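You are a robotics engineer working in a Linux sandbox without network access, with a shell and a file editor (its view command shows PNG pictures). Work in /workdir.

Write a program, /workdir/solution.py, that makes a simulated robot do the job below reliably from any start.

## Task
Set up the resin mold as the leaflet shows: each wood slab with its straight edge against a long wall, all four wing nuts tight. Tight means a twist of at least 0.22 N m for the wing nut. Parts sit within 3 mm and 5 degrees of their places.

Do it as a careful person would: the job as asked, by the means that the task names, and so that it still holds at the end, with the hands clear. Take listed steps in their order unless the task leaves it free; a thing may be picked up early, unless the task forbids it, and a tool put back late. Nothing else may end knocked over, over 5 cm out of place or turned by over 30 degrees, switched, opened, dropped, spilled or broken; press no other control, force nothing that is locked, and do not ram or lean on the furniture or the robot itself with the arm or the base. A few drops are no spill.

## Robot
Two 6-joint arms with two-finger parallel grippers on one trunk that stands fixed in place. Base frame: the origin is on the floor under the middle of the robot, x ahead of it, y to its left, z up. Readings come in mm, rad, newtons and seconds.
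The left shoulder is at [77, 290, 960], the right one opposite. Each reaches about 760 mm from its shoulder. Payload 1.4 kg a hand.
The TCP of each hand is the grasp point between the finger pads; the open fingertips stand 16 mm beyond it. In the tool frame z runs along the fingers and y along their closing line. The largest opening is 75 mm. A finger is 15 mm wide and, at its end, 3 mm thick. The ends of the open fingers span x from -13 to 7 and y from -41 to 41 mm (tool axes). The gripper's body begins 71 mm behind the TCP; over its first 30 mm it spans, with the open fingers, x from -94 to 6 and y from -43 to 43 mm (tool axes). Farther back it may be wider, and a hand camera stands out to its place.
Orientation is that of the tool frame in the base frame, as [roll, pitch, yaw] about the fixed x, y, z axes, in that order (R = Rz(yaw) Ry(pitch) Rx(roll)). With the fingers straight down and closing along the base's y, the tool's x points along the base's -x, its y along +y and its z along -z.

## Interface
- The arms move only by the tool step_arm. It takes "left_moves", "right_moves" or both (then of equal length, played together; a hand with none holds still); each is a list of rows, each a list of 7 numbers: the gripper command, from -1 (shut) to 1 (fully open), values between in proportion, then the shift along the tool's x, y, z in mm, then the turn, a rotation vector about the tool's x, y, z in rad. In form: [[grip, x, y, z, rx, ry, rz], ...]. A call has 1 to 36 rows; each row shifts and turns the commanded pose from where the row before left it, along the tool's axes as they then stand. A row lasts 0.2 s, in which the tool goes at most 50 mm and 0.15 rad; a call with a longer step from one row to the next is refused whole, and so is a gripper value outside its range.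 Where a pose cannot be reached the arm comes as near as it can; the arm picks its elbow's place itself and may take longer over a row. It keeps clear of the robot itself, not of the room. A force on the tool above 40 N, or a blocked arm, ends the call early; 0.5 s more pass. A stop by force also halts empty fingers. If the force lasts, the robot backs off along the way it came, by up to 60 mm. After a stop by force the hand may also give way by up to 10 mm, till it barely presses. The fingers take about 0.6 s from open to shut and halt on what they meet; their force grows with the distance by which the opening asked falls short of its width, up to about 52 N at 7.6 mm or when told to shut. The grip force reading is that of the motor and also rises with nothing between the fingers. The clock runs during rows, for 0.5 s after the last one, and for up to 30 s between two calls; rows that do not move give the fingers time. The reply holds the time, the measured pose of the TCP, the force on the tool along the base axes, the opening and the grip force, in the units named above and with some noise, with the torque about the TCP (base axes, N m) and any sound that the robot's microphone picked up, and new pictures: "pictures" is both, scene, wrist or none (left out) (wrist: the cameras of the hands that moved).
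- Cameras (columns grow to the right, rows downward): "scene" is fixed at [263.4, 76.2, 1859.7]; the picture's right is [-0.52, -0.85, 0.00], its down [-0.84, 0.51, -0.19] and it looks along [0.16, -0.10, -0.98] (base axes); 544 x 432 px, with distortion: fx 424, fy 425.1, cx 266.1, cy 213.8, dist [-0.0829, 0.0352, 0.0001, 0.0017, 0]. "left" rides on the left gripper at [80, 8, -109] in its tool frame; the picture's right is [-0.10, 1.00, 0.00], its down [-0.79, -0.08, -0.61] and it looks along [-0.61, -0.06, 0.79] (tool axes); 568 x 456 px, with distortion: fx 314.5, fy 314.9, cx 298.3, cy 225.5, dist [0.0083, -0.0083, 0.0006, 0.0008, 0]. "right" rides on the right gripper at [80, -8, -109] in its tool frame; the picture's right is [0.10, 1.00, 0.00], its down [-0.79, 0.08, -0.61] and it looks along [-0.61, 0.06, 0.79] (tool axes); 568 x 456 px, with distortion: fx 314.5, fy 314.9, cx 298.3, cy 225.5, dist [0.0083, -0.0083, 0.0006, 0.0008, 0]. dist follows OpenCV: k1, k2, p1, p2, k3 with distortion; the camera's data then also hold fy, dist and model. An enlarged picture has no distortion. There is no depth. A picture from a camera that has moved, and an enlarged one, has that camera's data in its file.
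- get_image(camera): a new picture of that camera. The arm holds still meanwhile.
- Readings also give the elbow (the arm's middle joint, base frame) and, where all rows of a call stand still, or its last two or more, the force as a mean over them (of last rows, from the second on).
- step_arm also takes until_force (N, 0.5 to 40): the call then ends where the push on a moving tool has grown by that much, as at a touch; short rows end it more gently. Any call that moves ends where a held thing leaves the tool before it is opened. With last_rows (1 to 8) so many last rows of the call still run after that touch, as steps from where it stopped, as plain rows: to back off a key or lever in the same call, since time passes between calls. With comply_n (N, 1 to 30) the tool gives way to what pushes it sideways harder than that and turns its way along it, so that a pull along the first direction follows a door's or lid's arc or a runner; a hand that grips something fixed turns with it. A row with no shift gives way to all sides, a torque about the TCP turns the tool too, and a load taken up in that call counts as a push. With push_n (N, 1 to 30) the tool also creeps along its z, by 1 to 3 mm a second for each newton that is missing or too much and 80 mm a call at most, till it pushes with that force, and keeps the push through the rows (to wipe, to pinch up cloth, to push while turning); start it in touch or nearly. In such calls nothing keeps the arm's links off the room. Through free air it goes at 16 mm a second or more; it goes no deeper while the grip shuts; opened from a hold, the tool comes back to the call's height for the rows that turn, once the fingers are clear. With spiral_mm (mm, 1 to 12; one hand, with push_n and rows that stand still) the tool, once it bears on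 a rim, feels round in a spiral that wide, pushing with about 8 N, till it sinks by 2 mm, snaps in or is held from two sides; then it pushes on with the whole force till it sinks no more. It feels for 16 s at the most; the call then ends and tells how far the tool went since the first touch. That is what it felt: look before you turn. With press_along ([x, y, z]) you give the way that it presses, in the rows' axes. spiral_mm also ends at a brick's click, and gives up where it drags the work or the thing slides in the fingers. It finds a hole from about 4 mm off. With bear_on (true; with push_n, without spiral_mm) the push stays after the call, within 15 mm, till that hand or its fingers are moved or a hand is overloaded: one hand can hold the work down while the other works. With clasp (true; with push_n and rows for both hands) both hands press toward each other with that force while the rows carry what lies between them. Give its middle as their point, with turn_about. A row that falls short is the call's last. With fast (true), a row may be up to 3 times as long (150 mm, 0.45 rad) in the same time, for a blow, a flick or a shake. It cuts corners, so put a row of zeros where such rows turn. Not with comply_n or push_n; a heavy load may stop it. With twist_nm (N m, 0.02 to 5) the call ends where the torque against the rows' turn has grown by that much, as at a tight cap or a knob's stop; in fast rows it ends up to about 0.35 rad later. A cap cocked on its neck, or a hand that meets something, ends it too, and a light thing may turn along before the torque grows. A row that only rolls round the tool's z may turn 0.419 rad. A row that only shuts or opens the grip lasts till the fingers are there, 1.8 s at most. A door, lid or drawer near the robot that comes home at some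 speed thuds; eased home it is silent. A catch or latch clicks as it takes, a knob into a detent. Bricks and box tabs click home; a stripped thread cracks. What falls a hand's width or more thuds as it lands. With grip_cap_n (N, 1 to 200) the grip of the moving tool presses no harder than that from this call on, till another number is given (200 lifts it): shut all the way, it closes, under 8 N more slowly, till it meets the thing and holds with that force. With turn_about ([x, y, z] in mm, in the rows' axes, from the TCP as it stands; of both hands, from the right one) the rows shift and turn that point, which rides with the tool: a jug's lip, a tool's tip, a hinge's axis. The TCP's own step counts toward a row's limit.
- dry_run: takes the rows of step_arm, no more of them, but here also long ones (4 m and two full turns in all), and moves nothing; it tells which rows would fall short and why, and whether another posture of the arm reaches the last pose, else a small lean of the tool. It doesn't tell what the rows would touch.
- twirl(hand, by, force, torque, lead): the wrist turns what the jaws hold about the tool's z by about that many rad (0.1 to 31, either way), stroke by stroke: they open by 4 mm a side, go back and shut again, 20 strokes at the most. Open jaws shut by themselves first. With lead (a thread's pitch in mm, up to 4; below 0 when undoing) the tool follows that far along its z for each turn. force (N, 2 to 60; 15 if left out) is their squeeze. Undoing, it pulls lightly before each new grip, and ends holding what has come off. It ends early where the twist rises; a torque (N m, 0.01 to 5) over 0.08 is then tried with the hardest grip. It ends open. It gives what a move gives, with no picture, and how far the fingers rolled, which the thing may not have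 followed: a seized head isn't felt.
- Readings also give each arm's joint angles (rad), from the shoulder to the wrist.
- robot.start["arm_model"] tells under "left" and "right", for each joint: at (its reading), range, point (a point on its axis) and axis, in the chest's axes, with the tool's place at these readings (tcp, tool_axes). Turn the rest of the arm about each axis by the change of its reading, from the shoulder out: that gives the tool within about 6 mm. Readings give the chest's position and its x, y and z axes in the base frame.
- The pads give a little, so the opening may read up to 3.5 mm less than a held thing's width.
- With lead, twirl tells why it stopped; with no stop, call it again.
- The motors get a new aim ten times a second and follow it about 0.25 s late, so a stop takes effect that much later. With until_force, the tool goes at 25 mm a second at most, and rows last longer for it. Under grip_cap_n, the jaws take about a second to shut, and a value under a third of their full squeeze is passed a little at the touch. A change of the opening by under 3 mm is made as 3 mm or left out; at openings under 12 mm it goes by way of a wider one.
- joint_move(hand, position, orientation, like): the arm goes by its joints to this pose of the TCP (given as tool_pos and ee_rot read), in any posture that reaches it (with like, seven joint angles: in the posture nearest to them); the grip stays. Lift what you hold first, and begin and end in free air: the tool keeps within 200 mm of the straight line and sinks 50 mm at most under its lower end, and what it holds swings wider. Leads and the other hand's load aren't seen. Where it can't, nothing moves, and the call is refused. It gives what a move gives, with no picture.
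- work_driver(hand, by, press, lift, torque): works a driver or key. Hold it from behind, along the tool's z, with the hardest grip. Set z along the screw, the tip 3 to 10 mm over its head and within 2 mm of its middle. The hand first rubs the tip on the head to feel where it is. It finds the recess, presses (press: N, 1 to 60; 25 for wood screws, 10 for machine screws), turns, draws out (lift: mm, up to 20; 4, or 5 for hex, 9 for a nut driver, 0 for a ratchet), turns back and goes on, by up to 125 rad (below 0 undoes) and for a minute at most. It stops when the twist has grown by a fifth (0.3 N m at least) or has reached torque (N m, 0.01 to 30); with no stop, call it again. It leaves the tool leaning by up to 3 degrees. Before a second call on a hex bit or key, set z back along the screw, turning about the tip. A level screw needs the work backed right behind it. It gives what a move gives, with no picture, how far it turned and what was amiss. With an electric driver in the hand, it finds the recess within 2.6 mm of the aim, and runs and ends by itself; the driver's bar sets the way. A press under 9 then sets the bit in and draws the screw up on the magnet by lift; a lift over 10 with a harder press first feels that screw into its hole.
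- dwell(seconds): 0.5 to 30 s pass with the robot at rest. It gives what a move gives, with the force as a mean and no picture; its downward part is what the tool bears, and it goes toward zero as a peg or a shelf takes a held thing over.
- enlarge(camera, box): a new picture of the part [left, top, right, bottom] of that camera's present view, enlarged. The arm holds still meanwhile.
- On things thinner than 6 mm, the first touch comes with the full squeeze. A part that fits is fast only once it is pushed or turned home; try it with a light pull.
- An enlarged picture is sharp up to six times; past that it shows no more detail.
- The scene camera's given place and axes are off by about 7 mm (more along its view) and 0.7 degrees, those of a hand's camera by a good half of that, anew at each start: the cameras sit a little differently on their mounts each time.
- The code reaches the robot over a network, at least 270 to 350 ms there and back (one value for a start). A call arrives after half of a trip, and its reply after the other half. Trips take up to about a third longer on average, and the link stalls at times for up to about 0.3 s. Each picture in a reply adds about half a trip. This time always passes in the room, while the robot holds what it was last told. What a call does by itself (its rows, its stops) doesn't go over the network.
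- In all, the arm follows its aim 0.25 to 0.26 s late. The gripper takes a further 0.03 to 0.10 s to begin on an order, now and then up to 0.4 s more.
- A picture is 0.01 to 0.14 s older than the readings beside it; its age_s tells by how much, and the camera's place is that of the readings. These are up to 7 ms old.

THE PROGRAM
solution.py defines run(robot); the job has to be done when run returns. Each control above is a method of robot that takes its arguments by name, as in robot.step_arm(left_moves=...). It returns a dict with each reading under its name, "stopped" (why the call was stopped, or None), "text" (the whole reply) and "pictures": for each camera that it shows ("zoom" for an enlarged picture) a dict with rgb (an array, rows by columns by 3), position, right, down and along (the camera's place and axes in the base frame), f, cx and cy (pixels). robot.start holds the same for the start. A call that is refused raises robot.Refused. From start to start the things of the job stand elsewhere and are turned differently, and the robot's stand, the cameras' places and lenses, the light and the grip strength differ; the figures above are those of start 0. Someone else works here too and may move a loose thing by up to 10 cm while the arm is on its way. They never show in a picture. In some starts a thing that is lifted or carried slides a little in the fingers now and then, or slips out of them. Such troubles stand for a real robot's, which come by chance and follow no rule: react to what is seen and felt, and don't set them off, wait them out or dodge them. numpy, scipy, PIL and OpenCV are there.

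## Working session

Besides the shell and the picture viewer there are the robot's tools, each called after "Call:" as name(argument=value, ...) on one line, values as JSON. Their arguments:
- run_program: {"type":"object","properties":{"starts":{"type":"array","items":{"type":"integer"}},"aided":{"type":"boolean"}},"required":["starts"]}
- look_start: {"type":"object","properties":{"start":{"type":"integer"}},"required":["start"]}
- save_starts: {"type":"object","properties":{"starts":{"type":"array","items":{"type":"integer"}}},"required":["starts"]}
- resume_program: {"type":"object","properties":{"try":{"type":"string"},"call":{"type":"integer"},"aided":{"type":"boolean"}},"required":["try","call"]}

Start 0 reads:
clock: 0.0
left_tool_pos: [306.5, 134.8, 1007.6]
left_ee_rot: [3.138, 0.009, 3.14]
left_wrist_force: [0.7, 0.0, -0.1]
left_ft_torque: [0.0, 0.02, -0.01]
left_grip_width: 74.9
left_finger_force: 0.0
left_joint angles: [0.52, 0.239, 0.0, 1.445, 1.452, 1.578, 0.518]
left_elbow: [131.9, 258.9, 1215.9]
right_tool_pos: [304.4, -131.0, 1008.5]
right_ee_rot: [-3.138, -0.012, -3.138]
right_wrist_force: [0.1, 0.1, -0.1]
right_ft_torque: [0.01, 0.0, 0.04]
right_grip_width: 74.9
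right_finger_force: 0.0
right_joint angles: [0.529, 0.258, 0.0, 1.422, 1.473, 1.567, 0.525]
right_elbow: [135.0, -256.0, 1215.0]
chest position: [0.0, -0.0, 960.0]
chest axes: [[1.0, 0.0, 0.0], [0.0, 1.0, 0.0], [0.0, 0.0, 1.0]]
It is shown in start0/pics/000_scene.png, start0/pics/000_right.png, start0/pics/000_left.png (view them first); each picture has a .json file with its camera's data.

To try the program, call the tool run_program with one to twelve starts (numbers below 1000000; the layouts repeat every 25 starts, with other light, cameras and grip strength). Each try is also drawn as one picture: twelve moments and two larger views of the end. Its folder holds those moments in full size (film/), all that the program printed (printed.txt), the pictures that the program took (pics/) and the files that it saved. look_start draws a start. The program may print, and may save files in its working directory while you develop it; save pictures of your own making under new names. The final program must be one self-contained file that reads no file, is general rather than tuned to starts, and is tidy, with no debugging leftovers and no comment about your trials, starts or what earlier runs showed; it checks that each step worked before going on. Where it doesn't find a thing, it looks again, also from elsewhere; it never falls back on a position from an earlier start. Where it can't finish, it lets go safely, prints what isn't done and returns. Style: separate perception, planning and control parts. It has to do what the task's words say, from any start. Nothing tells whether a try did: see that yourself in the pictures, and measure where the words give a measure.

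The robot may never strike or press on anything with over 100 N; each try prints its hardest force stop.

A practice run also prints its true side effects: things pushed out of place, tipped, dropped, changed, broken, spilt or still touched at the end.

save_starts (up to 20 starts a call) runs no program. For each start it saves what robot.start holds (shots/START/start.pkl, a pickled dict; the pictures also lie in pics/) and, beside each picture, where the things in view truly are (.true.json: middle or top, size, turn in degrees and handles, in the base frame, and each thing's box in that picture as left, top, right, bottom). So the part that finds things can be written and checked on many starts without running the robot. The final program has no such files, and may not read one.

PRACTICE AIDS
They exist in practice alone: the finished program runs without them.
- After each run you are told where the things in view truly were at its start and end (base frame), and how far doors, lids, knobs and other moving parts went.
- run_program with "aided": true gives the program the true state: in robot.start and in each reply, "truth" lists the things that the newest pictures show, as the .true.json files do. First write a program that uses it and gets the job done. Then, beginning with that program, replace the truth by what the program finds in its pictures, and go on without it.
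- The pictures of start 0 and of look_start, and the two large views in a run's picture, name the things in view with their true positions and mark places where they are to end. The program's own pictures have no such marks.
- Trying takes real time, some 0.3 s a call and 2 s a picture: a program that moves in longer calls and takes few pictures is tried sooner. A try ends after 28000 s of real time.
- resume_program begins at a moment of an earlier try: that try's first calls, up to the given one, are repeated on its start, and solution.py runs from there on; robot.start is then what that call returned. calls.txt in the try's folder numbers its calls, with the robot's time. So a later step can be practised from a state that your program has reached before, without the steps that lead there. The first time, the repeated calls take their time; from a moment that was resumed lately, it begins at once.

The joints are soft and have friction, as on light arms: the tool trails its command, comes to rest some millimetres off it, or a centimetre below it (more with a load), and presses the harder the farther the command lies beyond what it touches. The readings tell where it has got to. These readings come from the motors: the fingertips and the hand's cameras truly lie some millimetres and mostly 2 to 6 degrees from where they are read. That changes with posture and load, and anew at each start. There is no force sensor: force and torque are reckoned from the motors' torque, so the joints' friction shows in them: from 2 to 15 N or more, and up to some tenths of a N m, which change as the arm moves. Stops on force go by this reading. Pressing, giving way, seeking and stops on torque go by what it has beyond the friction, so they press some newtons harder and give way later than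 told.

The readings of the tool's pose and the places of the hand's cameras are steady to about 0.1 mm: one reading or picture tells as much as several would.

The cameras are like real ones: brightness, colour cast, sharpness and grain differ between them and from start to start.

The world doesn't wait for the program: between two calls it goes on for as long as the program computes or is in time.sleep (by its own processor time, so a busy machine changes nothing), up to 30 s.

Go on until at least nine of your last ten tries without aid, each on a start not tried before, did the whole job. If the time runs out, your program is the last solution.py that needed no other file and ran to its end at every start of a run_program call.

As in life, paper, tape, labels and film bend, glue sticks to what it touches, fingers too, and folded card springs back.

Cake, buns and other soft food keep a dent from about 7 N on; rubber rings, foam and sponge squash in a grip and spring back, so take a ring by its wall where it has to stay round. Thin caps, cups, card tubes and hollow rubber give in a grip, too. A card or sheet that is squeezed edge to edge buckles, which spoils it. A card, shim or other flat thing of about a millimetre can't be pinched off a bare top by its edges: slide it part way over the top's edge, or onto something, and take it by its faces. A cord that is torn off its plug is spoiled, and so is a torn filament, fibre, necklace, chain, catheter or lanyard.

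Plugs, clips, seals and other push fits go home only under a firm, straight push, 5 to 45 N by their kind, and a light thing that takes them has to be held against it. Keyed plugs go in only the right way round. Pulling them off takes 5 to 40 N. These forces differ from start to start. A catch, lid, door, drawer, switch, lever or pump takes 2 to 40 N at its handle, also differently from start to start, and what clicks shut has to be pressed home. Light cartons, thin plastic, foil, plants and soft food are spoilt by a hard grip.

```bash
cd /workdir; ls -laR . | head -50; cat start0/pics/*.json; nproc; free -g; python3 -V; pip list 2>/dev/null
```

```text
.:
total 16
drwxr-xr-x  4 agent agent 4096 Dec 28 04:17 .
drwxr-xr-x 22 root  root  4096 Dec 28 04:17 ..
drwxr-xr-x  2 agent agent 4096 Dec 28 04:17 pics
drwxr-xr-x  3 agent agent 4096 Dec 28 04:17 start0

./pics:
total 8
drwxr-xr-x 2 agent agent 4096 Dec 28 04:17 .
drwxr-xr-x 4 agent agent 4096 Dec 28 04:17 ..

./start0:
total 12
drwxr-xr-x 3 agent agent 4096 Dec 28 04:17 .
drwxr-xr-x 4 agent agent 4096 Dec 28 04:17 ..
drwxr-xr-x 2 agent agent 4096 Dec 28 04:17 pics

./start0/pics:
total 1124
drwxr-xr-x 2 agent agent   4096 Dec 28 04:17 .
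drwxr-xr-x 3 agent agent   4096 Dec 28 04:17 ..
-rw-r--r-- 1 agent agent    274 Jan  1  1970 000_left.json
-rw-r--r-- 1 agent agent 381638 Jan  1  1970 000_left.png
-rw-r--r-- 1 agent agent    273 Jan  1  1970 000_right.json
-rw-r--r-- 1 agent agent 369968 Jan  1  1970 000_right.png
-rw-r--r-- 1 agent agent    273 Jan  1  1970 000_scene.json
-rw-r--r-- 1 agent agent 371775 Jan  1  1970 000_scene.png
{"position": [226.0, 143.0, 1116.9], "right": [0.1005, 0.9949, 0.0032], "down": [0.7818, -0.0809, 0.6183], "along": [0.6154, -0.0596, -0.786], "f": 314.5, "cx": 298.3, "cy": 225.5, "fy": 314.9, "dist": [0.0083, -0.0083, 0.0006, 0.0008, 0], "model": "radial", "age_s": 0.112}{"position": [225.9, -138.8, 1119.6], "right": [-0.0999, 0.995, -0.0026], "down": [0.7944, 0.0813, 0.602], "along": [0.5992, 0.058, -0.7985], "f": 314.5, "cx": 298.3, "cy": 225.5, "fy": 314.9, "dist": [0.0083, -0.0083, 0.0006, 0.0008, 0], "model": "radial", "age_s": 0.117}{"position": [263.4, 76.2, 1859.7], "right": [-0.5215, -0.8532, 0.0], "down": [-0.8376, 0.512, -0.1905], "along": [0.1626, -0.0994, -0.9817], "f": 424.0, "cx": 266.1, "cy": 213.8, "fy": 425.1, "dist": [-0.0829, 0.0352, 0.0001, 0.0017, 0], "model": "radial", "age_s": 0.097}2
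               total        used        free      shared  buff/cache   available
Mem:               3           0           3           0           0           3
Swap:              0           0           0
Python 3.13.15
```

View /workdir/start0/pics/000_scene.png

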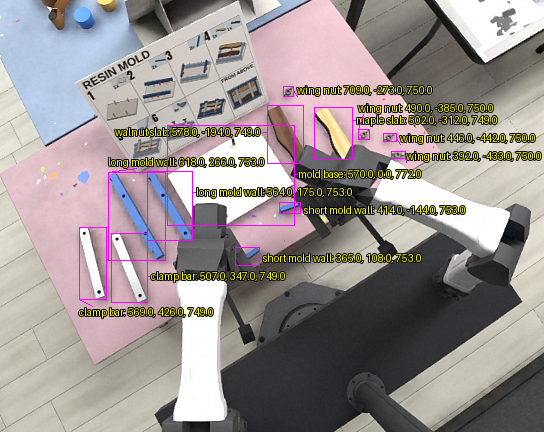

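View /workdir/start0/pics/000_right.png

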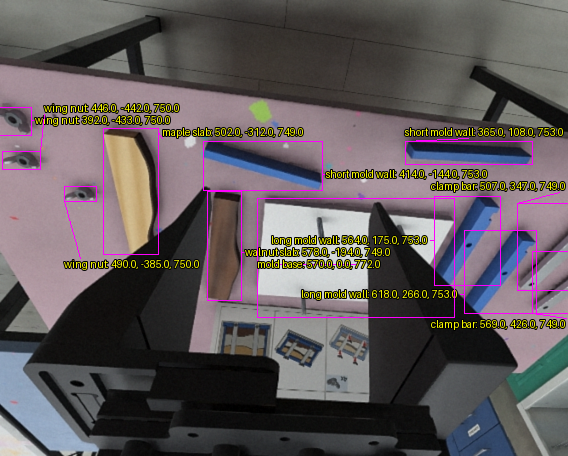

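View /workdir/start0/pics/000_left.png

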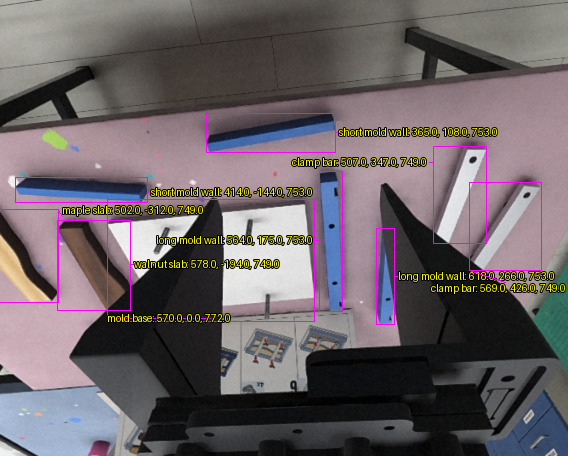

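Call:
save_starts(starts=[0,1,2,3,4,5,6,7,8,9,10,11])

```text
shots/0: start.pkl, pics/000_scene.true.json, pics/000_right.true.json, pics/000_left.true.json
shots/1: start.pkl, pics/000_scene.true.json, pics/000_right.true.json, pics/000_left.true.json
shots/2: start.pkl, pics/000_scene.true.json, pics/000_right.true.json, pics/000_left.true.json
shots/3: start.pkl, pics/000_scene.true.json, pics/000_right.true.json, pics/000_left.true.json
shots/4: start.pkl, pics/000_scene.true.json, pics/000_right.true.json, pics/000_left.true.json
shots/5: start.pkl, pics/000_scene.true.json, pics/000_right.true.json, pics/000_left.true.json
shots/6: start.pkl, pics/000_scene.true.json, pics/000_right.true.json, pics/000_left.true.json
shots/7: start.pkl, pics/000_scene.true.json, pics/000_right.true.json, pics/000_left.true.json
shots/8: start.pkl, pics/000_scene.true.json, pics/000_right.true.json, pics/000_left.true.json
shots/9: start.pkl, pics/000_scene.true.json, pics/000_right.true.json, pics/000_left.true.json
shots/10: start.pkl, pics/000_scene.true.json, pics/000_right.true.json, pics/000_left.true.json
shots/11: start.pkl, pics/000_scene.true.json, pics/000_right.true.json, pics/000_left.true.json
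```

```bash
cd /workdir; python3 -c "
import numpy, scipy, cv2, PIL
print(numpy.__version__, scipy.__version__, cv2.__version__, PIL.__version__)"; which gcc g++ cc; python3 -c "import matplotlib; print(matplotlib.__version__)"; python3 -c "help('modules')" 2>/dev/null | head -80
```

```text
2.3.5 1.16.1 4.12.0 12.3.0

Please wait a moment while I gather a list of all available modules...

OpenGL              _stat               fcntl               readline
PIL                 _statistics         filecmp             reprlib
__future__          _string             fileinput           resource
__hello__           _strptime           fnmatch             rlcompleter
__phello__          _struct             fractions           robot_link
_abc                _suggestions        fsspec              runpy
_aix_support        _symtable           ftplib              sched
_android_support    _sysconfig          functools           scipy
_apple_support      _sysconfigdata__linux_x86_64-linux-gnu gc                  secrets
_ast                _testbuffer         genericpath         select
_asyncio            _testcapi           getopt              selectors
_bisect             _testclinic         getpass             shelve
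_blake2             _testclinic_limited gettext             shlex
_bz2                _testexternalinspection glfw                shutil
_codecs             _testimportmultiple glob                signal
_codecs_cn          _testinternalcapi   graphlib            site
_codecs_hk          _testlimitedcapi    grp                 smtplib
_codecs_iso2022     _testmultiphase     gzip                socket
_codecs_jp          _testsinglephase    hashlib             socketserver
_codecs_kr          _thread             heapq               sqlite3
_codecs_tw          _threading_local    hmac                sre_compile
_collections        _tokenize           html                sre_constants
_collections_abc    _tracemalloc        http                sre_parse
_colorize           _typing             idlelib             ssl
_compat_pickle      _uuid               imaplib             stat
_compression        _warnings           importlib           statistics
_contextvars        _weakref            importlib_resources string
_csv                _weakrefset         inspect             stringprep
_ctypes             _xxtestfuzz         io                  struct
_ctypes_test        _zoneinfo           ipaddress           subprocess
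_curses             abc                 itertools           symtable
_curses_panel       absl                json                sys
_datetime           antigravity         keyword             sysconfig
_dbm                argparse            linecache           syslog
_decimal            array               locale              tabnanny
_elementtree        ast                 logging             tarfile
_functools          asyncio             lzma                tempfile
_gdbm               atexit              mailbox             termios
_hashlib            base64              marshal             test
_heapq              bdb                 math                textwrap
_imp                binascii            mimetypes           this
_interpchannels     bisect              mmap                threading
_interpqueues       builtins            modulefinder        time
_interpreters       bz2                 mujoco              timeit
_io                 cProfile            multiprocessing     tkinter
_ios_support        calendar            netrc               token
_json               cmath               ntpath              tokenize
_locale             cmd                 nturl2path          tomllib
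_lsprof             code                numbers             trace
_lzma               codecs              numpy               traceback
_markupbase         codeop              opcode              tracemalloc
_md5                collections         operator            tty
_multibytecodec     colorsys            optparse            turtle
_multiprocessing    compileall          os                  turtledemo
_opcode             concurrent          pathlib             types
_opcode_metadata    configparser        pdb                 typing
_operator           contextlib          pickle              typing_extensions
_osx_support        contextvars         pickletools         unicodedata
_pickle             copy                pkgutil             unittest
_posixshmem         copyreg             platform            urllib
_posixsubprocess    csv                 plistlib            uuid
_py_abc             ctypes              poplib              venv
_pydatetime         curses              posix               warnings
_pydecimal          cv2                 posixpath           wave
_pyio               dataclasses         pprint              weakref
_pylong             datetime            profile             webbrowser
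_pyrepl             dbm                 pstats              wsgiref
_queue              decimal             pty                 xml
_random             difflib             pwd                 xmlrpc
_sha1               dis                 py_compile          xxlimited
_sha2               doctest             pyclbr              xxlimited_35
_sha3               email               pydoc               xxsubtype
_signal             encodings           pydoc_data          zipapp
_sitebuiltins       ensurepip           pyexpat             zipfile
_socket             enum                queue               zipimport
_sqlite3            errno               quopri              zipp
_sre                etils               random              zlibwhich: no gcc in (/usr/local/sbin:/usr/local/bin:/usr/sbin:/usr/bin:/sbin:/bin)
which: no g++ in (/usr/local/sbin:/usr/local/bin:/usr/sbin:/usr/bin:/sbin:/bin)
which: no cc in (/usr/local/sbin:/usr/local/bin:/usr/sbin:/usr/bin:/sbin:/bin)
Traceback (most recent call last):
  File "<string>", line 1, in <module>
    import matplotlib; print(matplotlib.__version__)
    ^^^^^^^^^^^^^^^^^
ModuleNotFoundError: No module named 'matplotlib'
```

```bash
cd /workdir; ls -R shots/0; cat shots/0/pics/000_scene.true.json; python3 -c "
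import pickle
d=pickle.load(open('shots/0/start.pkl','rb'))
for k,v in d.items():
    if k=='pictures':
        for kk,vv in v.items(): print(kk,{a:(b if a!='rgb' else b.shape) for a,b in vv.items()})
    else: print(k,repr(v))
"
```

```text
shots/0:
pics
start.pkl

shots/0/pics:
000_left.json
000_left.png
000_left.true.json
000_right.json
000_right.png
000_right.true.json
000_scene.json
000_scene.png
000_scene.true.json
{"time_s": 0.0, "things": [{"name": "long mold wall", "centre": [564.0, 175.0, 753.0], "size": [264.0, 22.0, 26.0], "yaw": 1.0, "tilt": 0, "foot_top_z": [740.0, 766.0], "box": [147, 171, 192, 240]}, {"name": "short mold wall", "centre": [365.0, 108.0, 753.0], "size": [12.0, 149.0, 26.0], "yaw": 4.0, "tilt": 0, "foot_top_z": [740.0, 766.0], "box": [235, 247, 259, 265]}, {"name": "walnut slab", "centre": [578.0, -194.0, 749.0], "size": [217.0, 48.0, 18.0], "yaw": -5.0, "tilt": 0, "foot_top_z": [740.0, 758.0], "box": [267, 105, 303, 163]}, {"name": "clamp bar", "centre": [507.0, 347.0, 749.0], "size": [24.0, 190.0, 18.0], "yaw": 84.0, "tilt": 0, "foot_top_z": [740.0, 758.0], "box": [111, 233, 147, 302]}, {"name": "long mold wall", "centre": [618.0, 266.0, 753.0], "size": [264.0, 22.0, 26.0], "yaw": 1.0, "tilt": 0, "foot_top_z": [740.0, 766.0], "box": [108, 172, 165, 260]}, {"name": "short mold wall", "centre": [414.0, -144.0, 753.0], "size": [12.0, 149.0, 26.0], "yaw": -11.0, "tilt": 0, "foot_top_z": [740.0, 766.0], "box": [279, 202, 300, 213]}, {"name": "maple slab", "centre": [502.0, -312.0, 749.0], "size": [217.0, 47.0, 18.0], "yaw": -2.0, "tilt": 0, "foot_top_z": [740.0, 758.0], "box": [314, 107, 352, 159]}, {"name": "clamp bar", "centre": [569.0, 426.0, 749.0], "size": [24.0, 190.0, 18.0], "yaw": -103.0, "tilt": 0, "foot_top_z": [740.0, 758.0], "box":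 [79, 227, 106, 299]}, {"name": "wing nut", "centre": [392.0, -433.0, 750.0], "size": [38.0, 18.0, 20.0], "yaw": -129.0, "tilt": 0, "foot_top_z": [740.0, 760.0], "box": [391, 151, 405, 158]}, {"name": "wing nut", "centre": [446.0, -442.0, 750.0], "size": [38.0, 18.0, 20.0], "yaw": 84.0, "tilt": 0, "foot_top_z": [740.0, 760.0], "box": [383, 133, 396, 141]}, {"name": "wing nut", "centre": [490.0, -385.0, 750.0], "size": [38.0, 18.0, 20.0], "yaw": 96.0, "tilt": 0, "foot_top_z": [740.0, 760.0], "box": [358, 129, 369, 139]}, {"name": "wing nut", "centre": [709.0, -273.0, 750.0], "size": [38.0, 18.0, 20.0], "yaw": 104.0, "tilt": 0, "foot_top_z": [740.0, 760.0], "box": [283, 86, 293, 96]}, {"name": "mold base", "centre": [570.0, 0.0, 772.0], "size": [280.0, 200.0, 65.0], "yaw": -90.0, "tilt": 0, "foot_top_z": [740.0, 805.0], "box": [167, 125, 294, 225]}]}stopped None
text 'clock: 0.0\nleft_tool_pos: [306.5, 134.8, 1007.6]\nleft_ee_rot: [3.138, 0.009, 3.14]\nleft_wrist_force: [0.7, 0.0, -0.1]\nleft_ft_torque: [0.0, 0.02, -0.01]\nleft_grip_width: 74.9\nleft_finger_force: 0.0\nleft_joint angles: [0.52, 0.239, 0.0, 1.445, 1.452, 1.578, 0.518]\nleft_elbow: [131.9, 258.9, 1215.9]\nright_tool_pos: [304.4, -131.0, 1008.5]\nright_ee_rot: [-3.138, -0.012, -3.138]\nright_wrist_force: [0.1, 0.1, -0.1]\nright_ft_torque: [0.01, 0.0, 0.04]\nright_grip_width: 74.9\nright_finger_force: 0.0\nright_joint angles: [0.529, 0.258, 0.0, 1.422, 1.473, 1.567, 0.525]\nright_elbow: [135.0, -256.0, 1215.0]\nchest position: [0.0, -0.0, 960.0]\nchest axes: [[1.0, 0.0, 0.0], [0.0, 1.0, 0.0], [0.0, 0.0, 1.0]]'
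clock 0.0
left_tool_pos [306.5, 134.8, 1007.6]
left_ee_rot [3.138, 0.009, 3.14]
left_wrist_force [0.7, 0.0, -0.1]
left_ft_torque [0.0, 0.02, -0.01]
left_grip_width 74.9
left_finger_force 0.0
left_joint angles [0.52, 0.239, 0.0, 1.445, 1.452, 1.578, 0.518]
left_elbow [131.9, 258.9, 1215.9]
right_tool_pos [304.4, -131.0, 1008.5]
right_ee_rot [-3.138, -0.012, -3.138]
right_wrist_force [0.1, 0.1, -0.1]
right_ft_torque [0.01, 0.0, 0.04]
right_grip_width 74.9
right_finger_force 0.0
right_joint angles [0.529, 0.258, 0.0, 1.422, 1.473, 1.567, 0.525]
right_elbow [135.0, -256.0, 1215.0]
chest position [0.0, -0.0, 960.0]
chest axes [[1.0, 0.0, 0.0], [0.0, 1.0, 0.0], [0.0, 0.0, 1.0]]
scene {'position': array([ 263.4,   76.2, 1859.7]), 'right': array([-0.5215, -0.8532,  0.    ]), 'down': array([-0.8376,  0.512 , -0.1905]), 'along': array([ 0.1626, -0.0994, -0.9817]), 'f': 424.0, 'cx': 266.1, 'cy': 213.8, 'fy': 425.1, 'dist': array([-0.0829,  0.0352,  0.0001,  0.0017,  0.    ]), 'model': 'radial', 'age_s': 0.097, 'rgb': (432, 544, 3)}
right {'position': array([ 225.9, -138.8, 1119.6]), 'right': array([-0.0999,  0.995 , -0.0026]), 'down': array([0.7944, 0.0813, 0.602 ]), 'along': array([ 0.5992,  0.058 , -0.7985]), 'f': 314.5, 'cx': 298.3, 'cy': 225.5, 'fy': 314.9, 'dist': array([ 0.0083, -0.0083,  0.0006,  0.0008,  0.    ]), 'model': 'radial', 'age_s': 0.117, 'rgb': (456, 568, 3)}
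left {'position': array([ 226. ,  143. , 1116.9]), 'right': array([0.1005, 0.9949, 0.0032]), 'down': array([ 0.7818, -0.0809,  0.6183]), 'along': array([ 0.6154, -0.0596, -0.786 ]), 'f': 314.5, 'cx': 298.3, 'cy': 225.5, 'fy': 314.9, 'dist': array([ 0.0083, -0.0083,  0.0006,  0.0008,  0.    ]), 'model': 'radial', 'age_s': 0.112, 'rgb': (456, 568, 3)}
arm_model {'left': {'at': [0.52063, 0.23963, 0.0, 1.44496, 1.45142, 1.57813, 0.51819], 'range': [[-2.58309, 3.01942], [-1.53589, 2.05949], [0.0, 0.0], [0.03491, 3.05433], [-1.53589, 1.53589], [0.03491, 3.10669], [-2.05949, 2.05949]], 'point': [[60.0, 300.0, -40.9], [77.3, 290.0, 0.0], [77.3, 290.0, 0.0], [131.7, 258.9, 256.5], [348.7, 134.4, 288.3], [383.4, 114.6, 214.5], [349.4, 134.3, 179.0]], 'axis': [[0.0, 0.0, -1.0], [0.4974, 0.8675, 0.0], [0.0, 0.0, 0.0], [0.4974, 0.8675, 0.0], [0.4974, 0.8675, 0.0], [0.8675, -0.4974, 0.0056], [-0.0085, -0.0035, 1.0]], 'slides': [False, False, False, False, False, False, False], 'tcp': [306.5, 134.9, 47.6], 'tool_axes': [[-1.0, 0.0024, -0.0085], [0.0024, 1.0, 0.0035], [0.0085, 0.0035, -1.0]]}, 'right': {'at': [0.52831, 0.25744, 0.0, 1.42332, 1.47253, 1.56713, 0.52552], 'range': [[-2.58309, 3.01942], [-1.53589, 2.05949], [0.0, 0.0], [0.03491, 3.05433], [-1.53589, 1.53589], [0.03491, 3.10669], [-2.05949, 2.05949]], 'point': [[60.0, -300.0, -40.9], [77.3, -289.9, 0.0], [77.3, -289.9, 0.0], [135.3, -256.0, 255.3], [351.3, -129.9, 288.1], [384.7, -110.5, 213.6], [350.2, -130.5, 178.8]], 'axis': [[0.0, 0.0, 1.0], [-0.5041, 0.8637, 0.0], [0.0, 0.0, 0.0], [-0.5041, 0.8637, 0.0], [-0.5041, 0.8637, 0.0], [-0.8636, -0.504, 0.0117], [-0.012, -0.0027, -0.9999]], 'slides': [False, False, False, False, False, False, False], 'tcp': [304.6, -131.0, 48.3], 'tool_axes': [[-0.9999, -0.0028, 0.012], [-0.0028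, 1.0, -0.0026], [-0.012, -0.0027, -0.9999]]}}
```

Call:
save_starts(starts=[12,13,14,15,16,17,18,19,20,21,22,23,24])

```text
shots/12: start.pkl, pics/000_scene.true.json, pics/000_right.true.json, pics/000_left.true.json
shots/13: start.pkl, pics/000_scene.true.json, pics/000_right.true.json, pics/000_left.true.json
shots/14: start.pkl, pics/000_scene.true.json, pics/000_right.true.json, pics/000_left.true.json
shots/15: start.pkl, pics/000_scene.true.json, pics/000_right.true.json, pics/000_left.true.json
shots/16: start.pkl, pics/000_scene.true.json, pics/000_right.true.json, pics/000_left.true.json
shots/17: start.pkl, pics/000_scene.true.json, pics/000_right.true.json, pics/000_left.true.json
shots/18: start.pkl, pics/000_scene.true.json, pics/000_right.true.json, pics/000_left.true.json
shots/19: start.pkl, pics/000_scene.true.json, pics/000_right.true.json, pics/000_left.true.json
shots/20: start.pkl, pics/000_scene.true.json, pics/000_right.true.json, pics/000_left.true.json
shots/21: start.pkl, pics/000_scene.true.json, pics/000_right.true.json, pics/000_left.true.json
shots/22: start.pkl, pics/000_scene.true.json, pics/000_right.true.json, pics/000_left.true.json
shots/23: start.pkl, pics/000_scene.true.json, pics/000_right.true.json, pics/000_left.true.json
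shots/24: start.pkl, pics/000_scene.true.json, pics/000_right.true.json, pics/000_left.true.json
```

```bash
cd /workdir; mkdir -p dev view; cat > dev/mont.py <<'E'
import pickle,cv2,numpy as np,sys
for k in range(0,25,6):
    ims=[]
    for s in range(k,k+6):
        if s<25:
            d=pickle.load(open(f'shots/{s}/start.pkl','rb'))
            im=d['pictures']['scene']['rgb'][:,:,::-1].copy()
            im=cv2.resize(im,(544,432))
            cv2.putText(im,str(s),(5,20),0,0.7,(0,0,255),2)
        else: im=np.zeros((432,544,3),np.uint8)
        ims.append(im)
    cv2.imwrite(f'view/sc{k}.png',np.vstack([np.hstack(ims[:3]),np.hstack(ims[3:])]))
E
python3 dev/mont.py
python3 - <<'E'
import json,pickle
for s in range(25):
    d=pickle.load(open(f'shots/{s}/start.pkl','rb'))
    th={}
    for c in ['scene','left','right']:
        for t in json.load(open(f'shots/{s}/pics/000_{c}.true.json'))['things']:
            th[(t['name'],tuple(t['centre']))]=t
    p=d['pictures']['scene']
    print(s,len(th),p['position'],p['along'],p['f'],p['rgb'].shape,d['pictures']['left']['f'],d['pictures']['left']['rgb'].shape,d['chest position'])
    if s<4:
      for k in sorted(th): t=th[k]; print('    ',t['name'],t['centre'],t['size'],t['yaw'],t['tilt'],t['foot_top_z'])
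E
```

```text
0 13 [ 263.4   76.2 1859.7] [ 0.1626 -0.0994 -0.9817] 424.0 (432, 544, 3) 314.5 (456, 568, 3) [0.0, -0.0, 960.0]
     clamp bar [507.0, 347.0, 749.0] [24.0, 190.0, 18.0] 84.0 0 [740.0, 758.0]
     clamp bar [569.0, 426.0, 749.0] [24.0, 190.0, 18.0] -103.0 0 [740.0, 758.0]
     long mold wall [564.0, 175.0, 753.0] [264.0, 22.0, 26.0] 1.0 0 [740.0, 766.0]
     long mold wall [618.0, 266.0, 753.0] [264.0, 22.0, 26.0] 1.0 0 [740.0, 766.0]
     maple slab [502.0, -312.0, 749.0] [217.0, 47.0, 18.0] -2.0 0 [740.0, 758.0]
     mold base [570.0, 0.0, 772.0] [280.0, 200.0, 65.0] -90.0 0 [740.0, 805.0]
     short mold wall [365.0, 108.0, 753.0] [12.0, 149.0, 26.0] 4.0 0 [740.0, 766.0]
     short mold wall [414.0, -144.0, 753.0] [12.0, 149.0, 26.0] -11.0 0 [740.0, 766.0]
     walnut slab [578.0, -194.0, 749.0] [217.0, 48.0, 18.0] -5.0 0 [740.0, 758.0]
     wing nut [392.0, -433.0, 750.0] [38.0, 18.0, 20.0] -129.0 0 [740.0, 760.0]
     wing nut [446.0, -442.0, 750.0] [38.0, 18.0, 20.0] 84.0 0 [740.0, 760.0]
     wing nut [490.0, -385.0, 750.0] [38.0, 18.0, 20.0] 96.0 0 [740.0, 760.0]
     wing nut [709.0, -273.0, 750.0] [38.0, 18.0, 20.0] 104.0 0 [740.0, 760.0]
1 13 [  84.8  286.4 2201.2] [ 0.2264 -0.1222 -0.9663] 523.5 (432, 544, 3) 314.5 (456, 568, 3) [0.1, -0.1, 960.2]
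     clamp bar [483.0, 580.0, 749.0] [24.0, 190.0, 18.0] -95.0 0 [740.0, 758.0]
     clamp bar [546.0, 494.0, 749.0] [24.0, 190.0, 18.0] -91.0 0 [740.0, 758.0]
     long mold wall [526.0, 352.0, 753.0] [264.0, 22.0, 26.0] 3.0 0 [740.0, 766.0]
     long mold wall [622.0, 438.0, 753.0] [264.0, 22.0, 26.0] -1.0 0 [740.0, 766.0]
     maple slab [528.0, -130.0, 749.0] [217.0, 47.0, 18.0] -3.0 0 [740.0, 758.0]
     mold base [570.0, 150.0, 772.0] [280.0, 200.0, 65.0] -90.0 0 [740.0, 805.0]
     short mold wall [378.0, 231.0, 753.0] [12.0, 149.0, 26.0] 177.0 0 [740.0, 766.0]
     short mold wall [428.0, 98.0, 753.0] [12.0, 149.0, 26.0] 0.0 0 [740.0, 766.0]
     walnut slab [473.0, -51.0, 749.0] [217.0, 48.0, 18.0] 5.0 0 [740.0, 758.0]
     wing nut [431.0, -244.0, 750.0] [38.0, 18.0, 20.0] -151.0 0 [740.0, 760.0]
     wing nut [517.0, -204.0, 750.0] [38.0, 18.0, 20.0] 81.0 0 [740.0, 760.0]
     wing nut [568.0, -280.0, 750.0] [38.0, 18.0, 20.0] -45.0 0 [740.0, 760.0]
     wing nut [759.0, -195.0, 750.0] [38.0, 18.0, 20.0] 46.0 0 [740.0, 760.0]
2 13 [  22.6  329.8 2168.4] [ 0.3289 -0.2088 -0.921 ] 532.7 (432, 544, 3) 314.5 (456, 568, 3) [0.2, 0.2, 959.9]
     clamp bar [591.0, 407.0, 749.0] [24.0, 190.0, 18.0] 99.0 0 [740.0, 758.0]
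     clamp bar [671.0, 533.0, 749.0] [24.0, 190.0, 18.0] 51.0 0 [740.0, 758.0]
     long mold wall [520.0, 285.0, 753.0] [264.0, 22.0, 26.0] -4.0 0 [740.0, 766.0]
     long mold wall [540.0, 344.0, 753.0] [264.0, 22.0, 26.0] -4.0 0 [740.0, 766.0]
     maple slab [489.0, -178.0, 749.0] [217.0, 47.0, 18.0] 3.0 0 [740.0, 758.0]
     mold base [570.0, 100.0, 772.0] [280.0, 200.0, 65.0] -90.0 0 [740.0, 805.0]
     short mold wall [395.0, 167.0, 753.0] [12.0, 149.0, 26.0] -141.0 0 [740.0, 766.0]
     short mold wall [412.0, 1.0, 753.0] [12.0, 149.0, 26.0] 3.0 0 [740.0, 766.0]
     walnut slab [559.0, -103.0, 749.0] [217.0, 48.0, 18.0] 2.0 0 [740.0, 758.0]
     wing nut [443.0, -273.0, 750.0] [38.0, 18.0, 20.0] 85.0 0 [740.0, 760.0]
     wing nut [511.0, -355.0, 750.0] [38.0, 18.0, 20.0] -36.0 0 [740.0, 760.0]
     wing nut [549.0, -246.0, 750.0] [38.0, 18.0, 20.0] 160.0 0 [740.0, 760.0]
     wing nut [570.0, -330.0, 750.0] [38.0, 18.0, 20.0] 92.0 0 [740.0, 760.0]
3 12 [  92.3   71.3 1851.3] [ 0.3541 -0.0634 -0.933 ] 384.6 (432, 544, 3) 314.5 (456, 568, 3) [0.2, -0.1, 960.2]
     clamp bar [495.0, 410.0, 749.0] [24.0, 190.0, 18.0] -78.0 0 [740.0, 758.0]
     clamp bar [623.0, 556.0, 749.0] [24.0, 190.0, 18.0] -70.0 0 [740.0, 758.0]
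     long mold wall [510.0, 288.0, 753.0] [264.0, 22.0, 26.0] -3.0 0 [740.0, 766.0]
     long mold wall [592.0, 339.0, 753.0] [264.0, 22.0, 26.0] -178.0 0 [740.0, 766.0]
     maple slab [478.0, -180.0, 749.0] [217.0, 47.0, 18.0] 3.0 0 [740.0, 758.0]
     short mold wall [390.0, 180.0, 753.0] [12.0, 149.0, 26.0] 156.0 0 [740.0, 766.0]
     short mold wall [393.0, -35.0, 753.0] [12.0, 149.0, 26.0] 24.0 0 [740.0, 766.0]
     walnut slab [572.0, -106.0, 749.0] [217.0, 48.0, 18.0] 1.0 0 [740.0, 758.0]
     wing nut [378.0, -272.0, 750.0] [38.0, 18.0, 20.0] -79.0 0 [740.0, 760.0]
     wing nut [485.0, -332.0, 750.0] [38.0, 18.0, 20.0] 52.0 0 [740.0, 760.0]
     wing nut [615.0, -331.0, 750.0] [38.0, 18.0, 20.0] 86.0 0 [740.0, 760.0]
     wing nut [699.0, -241.0, 750.0] [38.0, 18.0, 20.0] -97.0 0 [740.0, 760.0]
4 13 [ 244.   -10.3 1868.5] [ 0.2571 -0.0684 -0.964 ] 397.4 (432, 544, 3) 314.5 (456, 568, 3) [-0.1, -0.0, 960.1]
5 13 [ -21.   108.3 2207.1] [ 0.3723 -0.0259 -0.9278] 496.6 (432, 544, 3) 314.5 (456, 568, 3) [-0.0, 0.1, 959.9]
6 13 [ 226.5   -3.2 1867.6] [ 0.2438 -0.0492 -0.9686] 401.3 (432, 544, 3) 314.5 (456, 568, 3) [0.0, 0.1, 960.1]
7 12 [ 113.3  579.7 1692.6] [ 0.2883 -0.51   -0.8104] 372.3 (432, 544, 3) 314.5 (456, 568, 3) [-0.0, -0.1, 959.9]
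8 12 [ 102.3  -96.8 2227.2] [ 0.2743  0.097  -0.9568] 537.9 (432, 544, 3) 314.5 (456, 568, 3) [-0.0, -0.1, 960.0]
9 13 [-262.1  978.  2212.5] [ 0.3825 -0.5037 -0.7746] 537.9 (432, 544, 3) 314.5 (456, 568, 3) [0.1, -0.1, 959.9]
10 13 [ 166.1  664.6 1561.4] [ 0.3084 -0.5912 -0.7452] 482.4 (432, 544, 3) 314.5 (456, 568, 3) [-0.1, 0.2, 959.9]
11 13 [ 197.6  -33.  1861.1] [ 0.3044 -0.0064 -0.9525] 408.9 (432, 544, 3) 314.5 (456, 568, 3) [0.0, 0.0, 960.3]
12 13 [ 216.4  331.9 1865. ] [ 0.2128 -0.1956 -0.9573] 449.5 (432, 544, 3) 314.5 (456, 568, 3) [0.1, -0.1, 960.0]
13 14 [   2.2  257.7 2182.2] [ 0.2471 -0.1081 -0.9629] 537.9 (432, 544, 3) 314.5 (456, 568, 3) [-0.0, 0.1, 959.9]
14 13 [ 288.5 -260.8 1764.8] [ 0.2122  0.2069 -0.9551] 360.7 (432, 544, 3) 314.5 (456, 568, 3) [-0.0, -0.1, 959.9]
15 12 [ 222.6  -80.  1883.4] [ 0.1455  0.1126 -0.9829] 365.5 (432, 544, 3) 314.5 (456, 568, 3) [0.1, 0.1, 959.9]
16 13 [  80.4 -328.9 2158.1] [ 0.2978  0.1808 -0.9373] 537.9 (432, 544, 3) 314.5 (456, 568, 3) [0.0, -0.2, 960.0]
17 13 [ 161.2   94.  1833.3] [ 0.2668 -0.1577 -0.9508] 392.5 (432, 544, 3) 314.5 (456, 568, 3) [0.0, 0.1, 960.0]
18 13 [-175.4 1409.4 1810. ] [ 0.3585 -0.751  -0.5546] 537.9 (432, 544, 3) 314.5 (456, 568, 3) [0.1, 0.1, 959.9]
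19 12 [ 268.2  286.3 1856.1] [ 0.2173 -0.2565 -0.9418] 399.2 (432, 544, 3) 314.5 (456, 568, 3) [-0.1, 0.1, 959.9]
20 13 [  80.   252.1 2156.4] [ 0.2906 -0.1811 -0.9396] 496.6 (432, 544, 3) 314.5 (456, 568, 3) [0.0, 0.1, 960.0]
21 13 [ -16.3  408.9 2198.9] [ 0.2295 -0.1896 -0.9547] 537.9 (432, 544, 3) 314.5 (456, 568, 3) [0.0, -0.0, 959.9]
22 12 [ -10.2   92.4 2165.9] [ 0.3288 -0.1194 -0.9368] 537.9 (432, 544, 3) 314.5 (456, 568, 3) [0.0, -0.1, 960.1]
23 13 [  77.2   82.5 2223.1] [ 0.3045 -0.0933 -0.9479] 514.5 (432, 544, 3) 314.5 (456, 568, 3) [-0.1, 0.0, 959.8]
24 13 [ 253.5  -73.3 1868.2] [ 0.1046  0.0679 -0.9922] 396.4 (432, 544, 3) 314.5 (456, 568, 3) [0.1, -0.1, 960.0]
```

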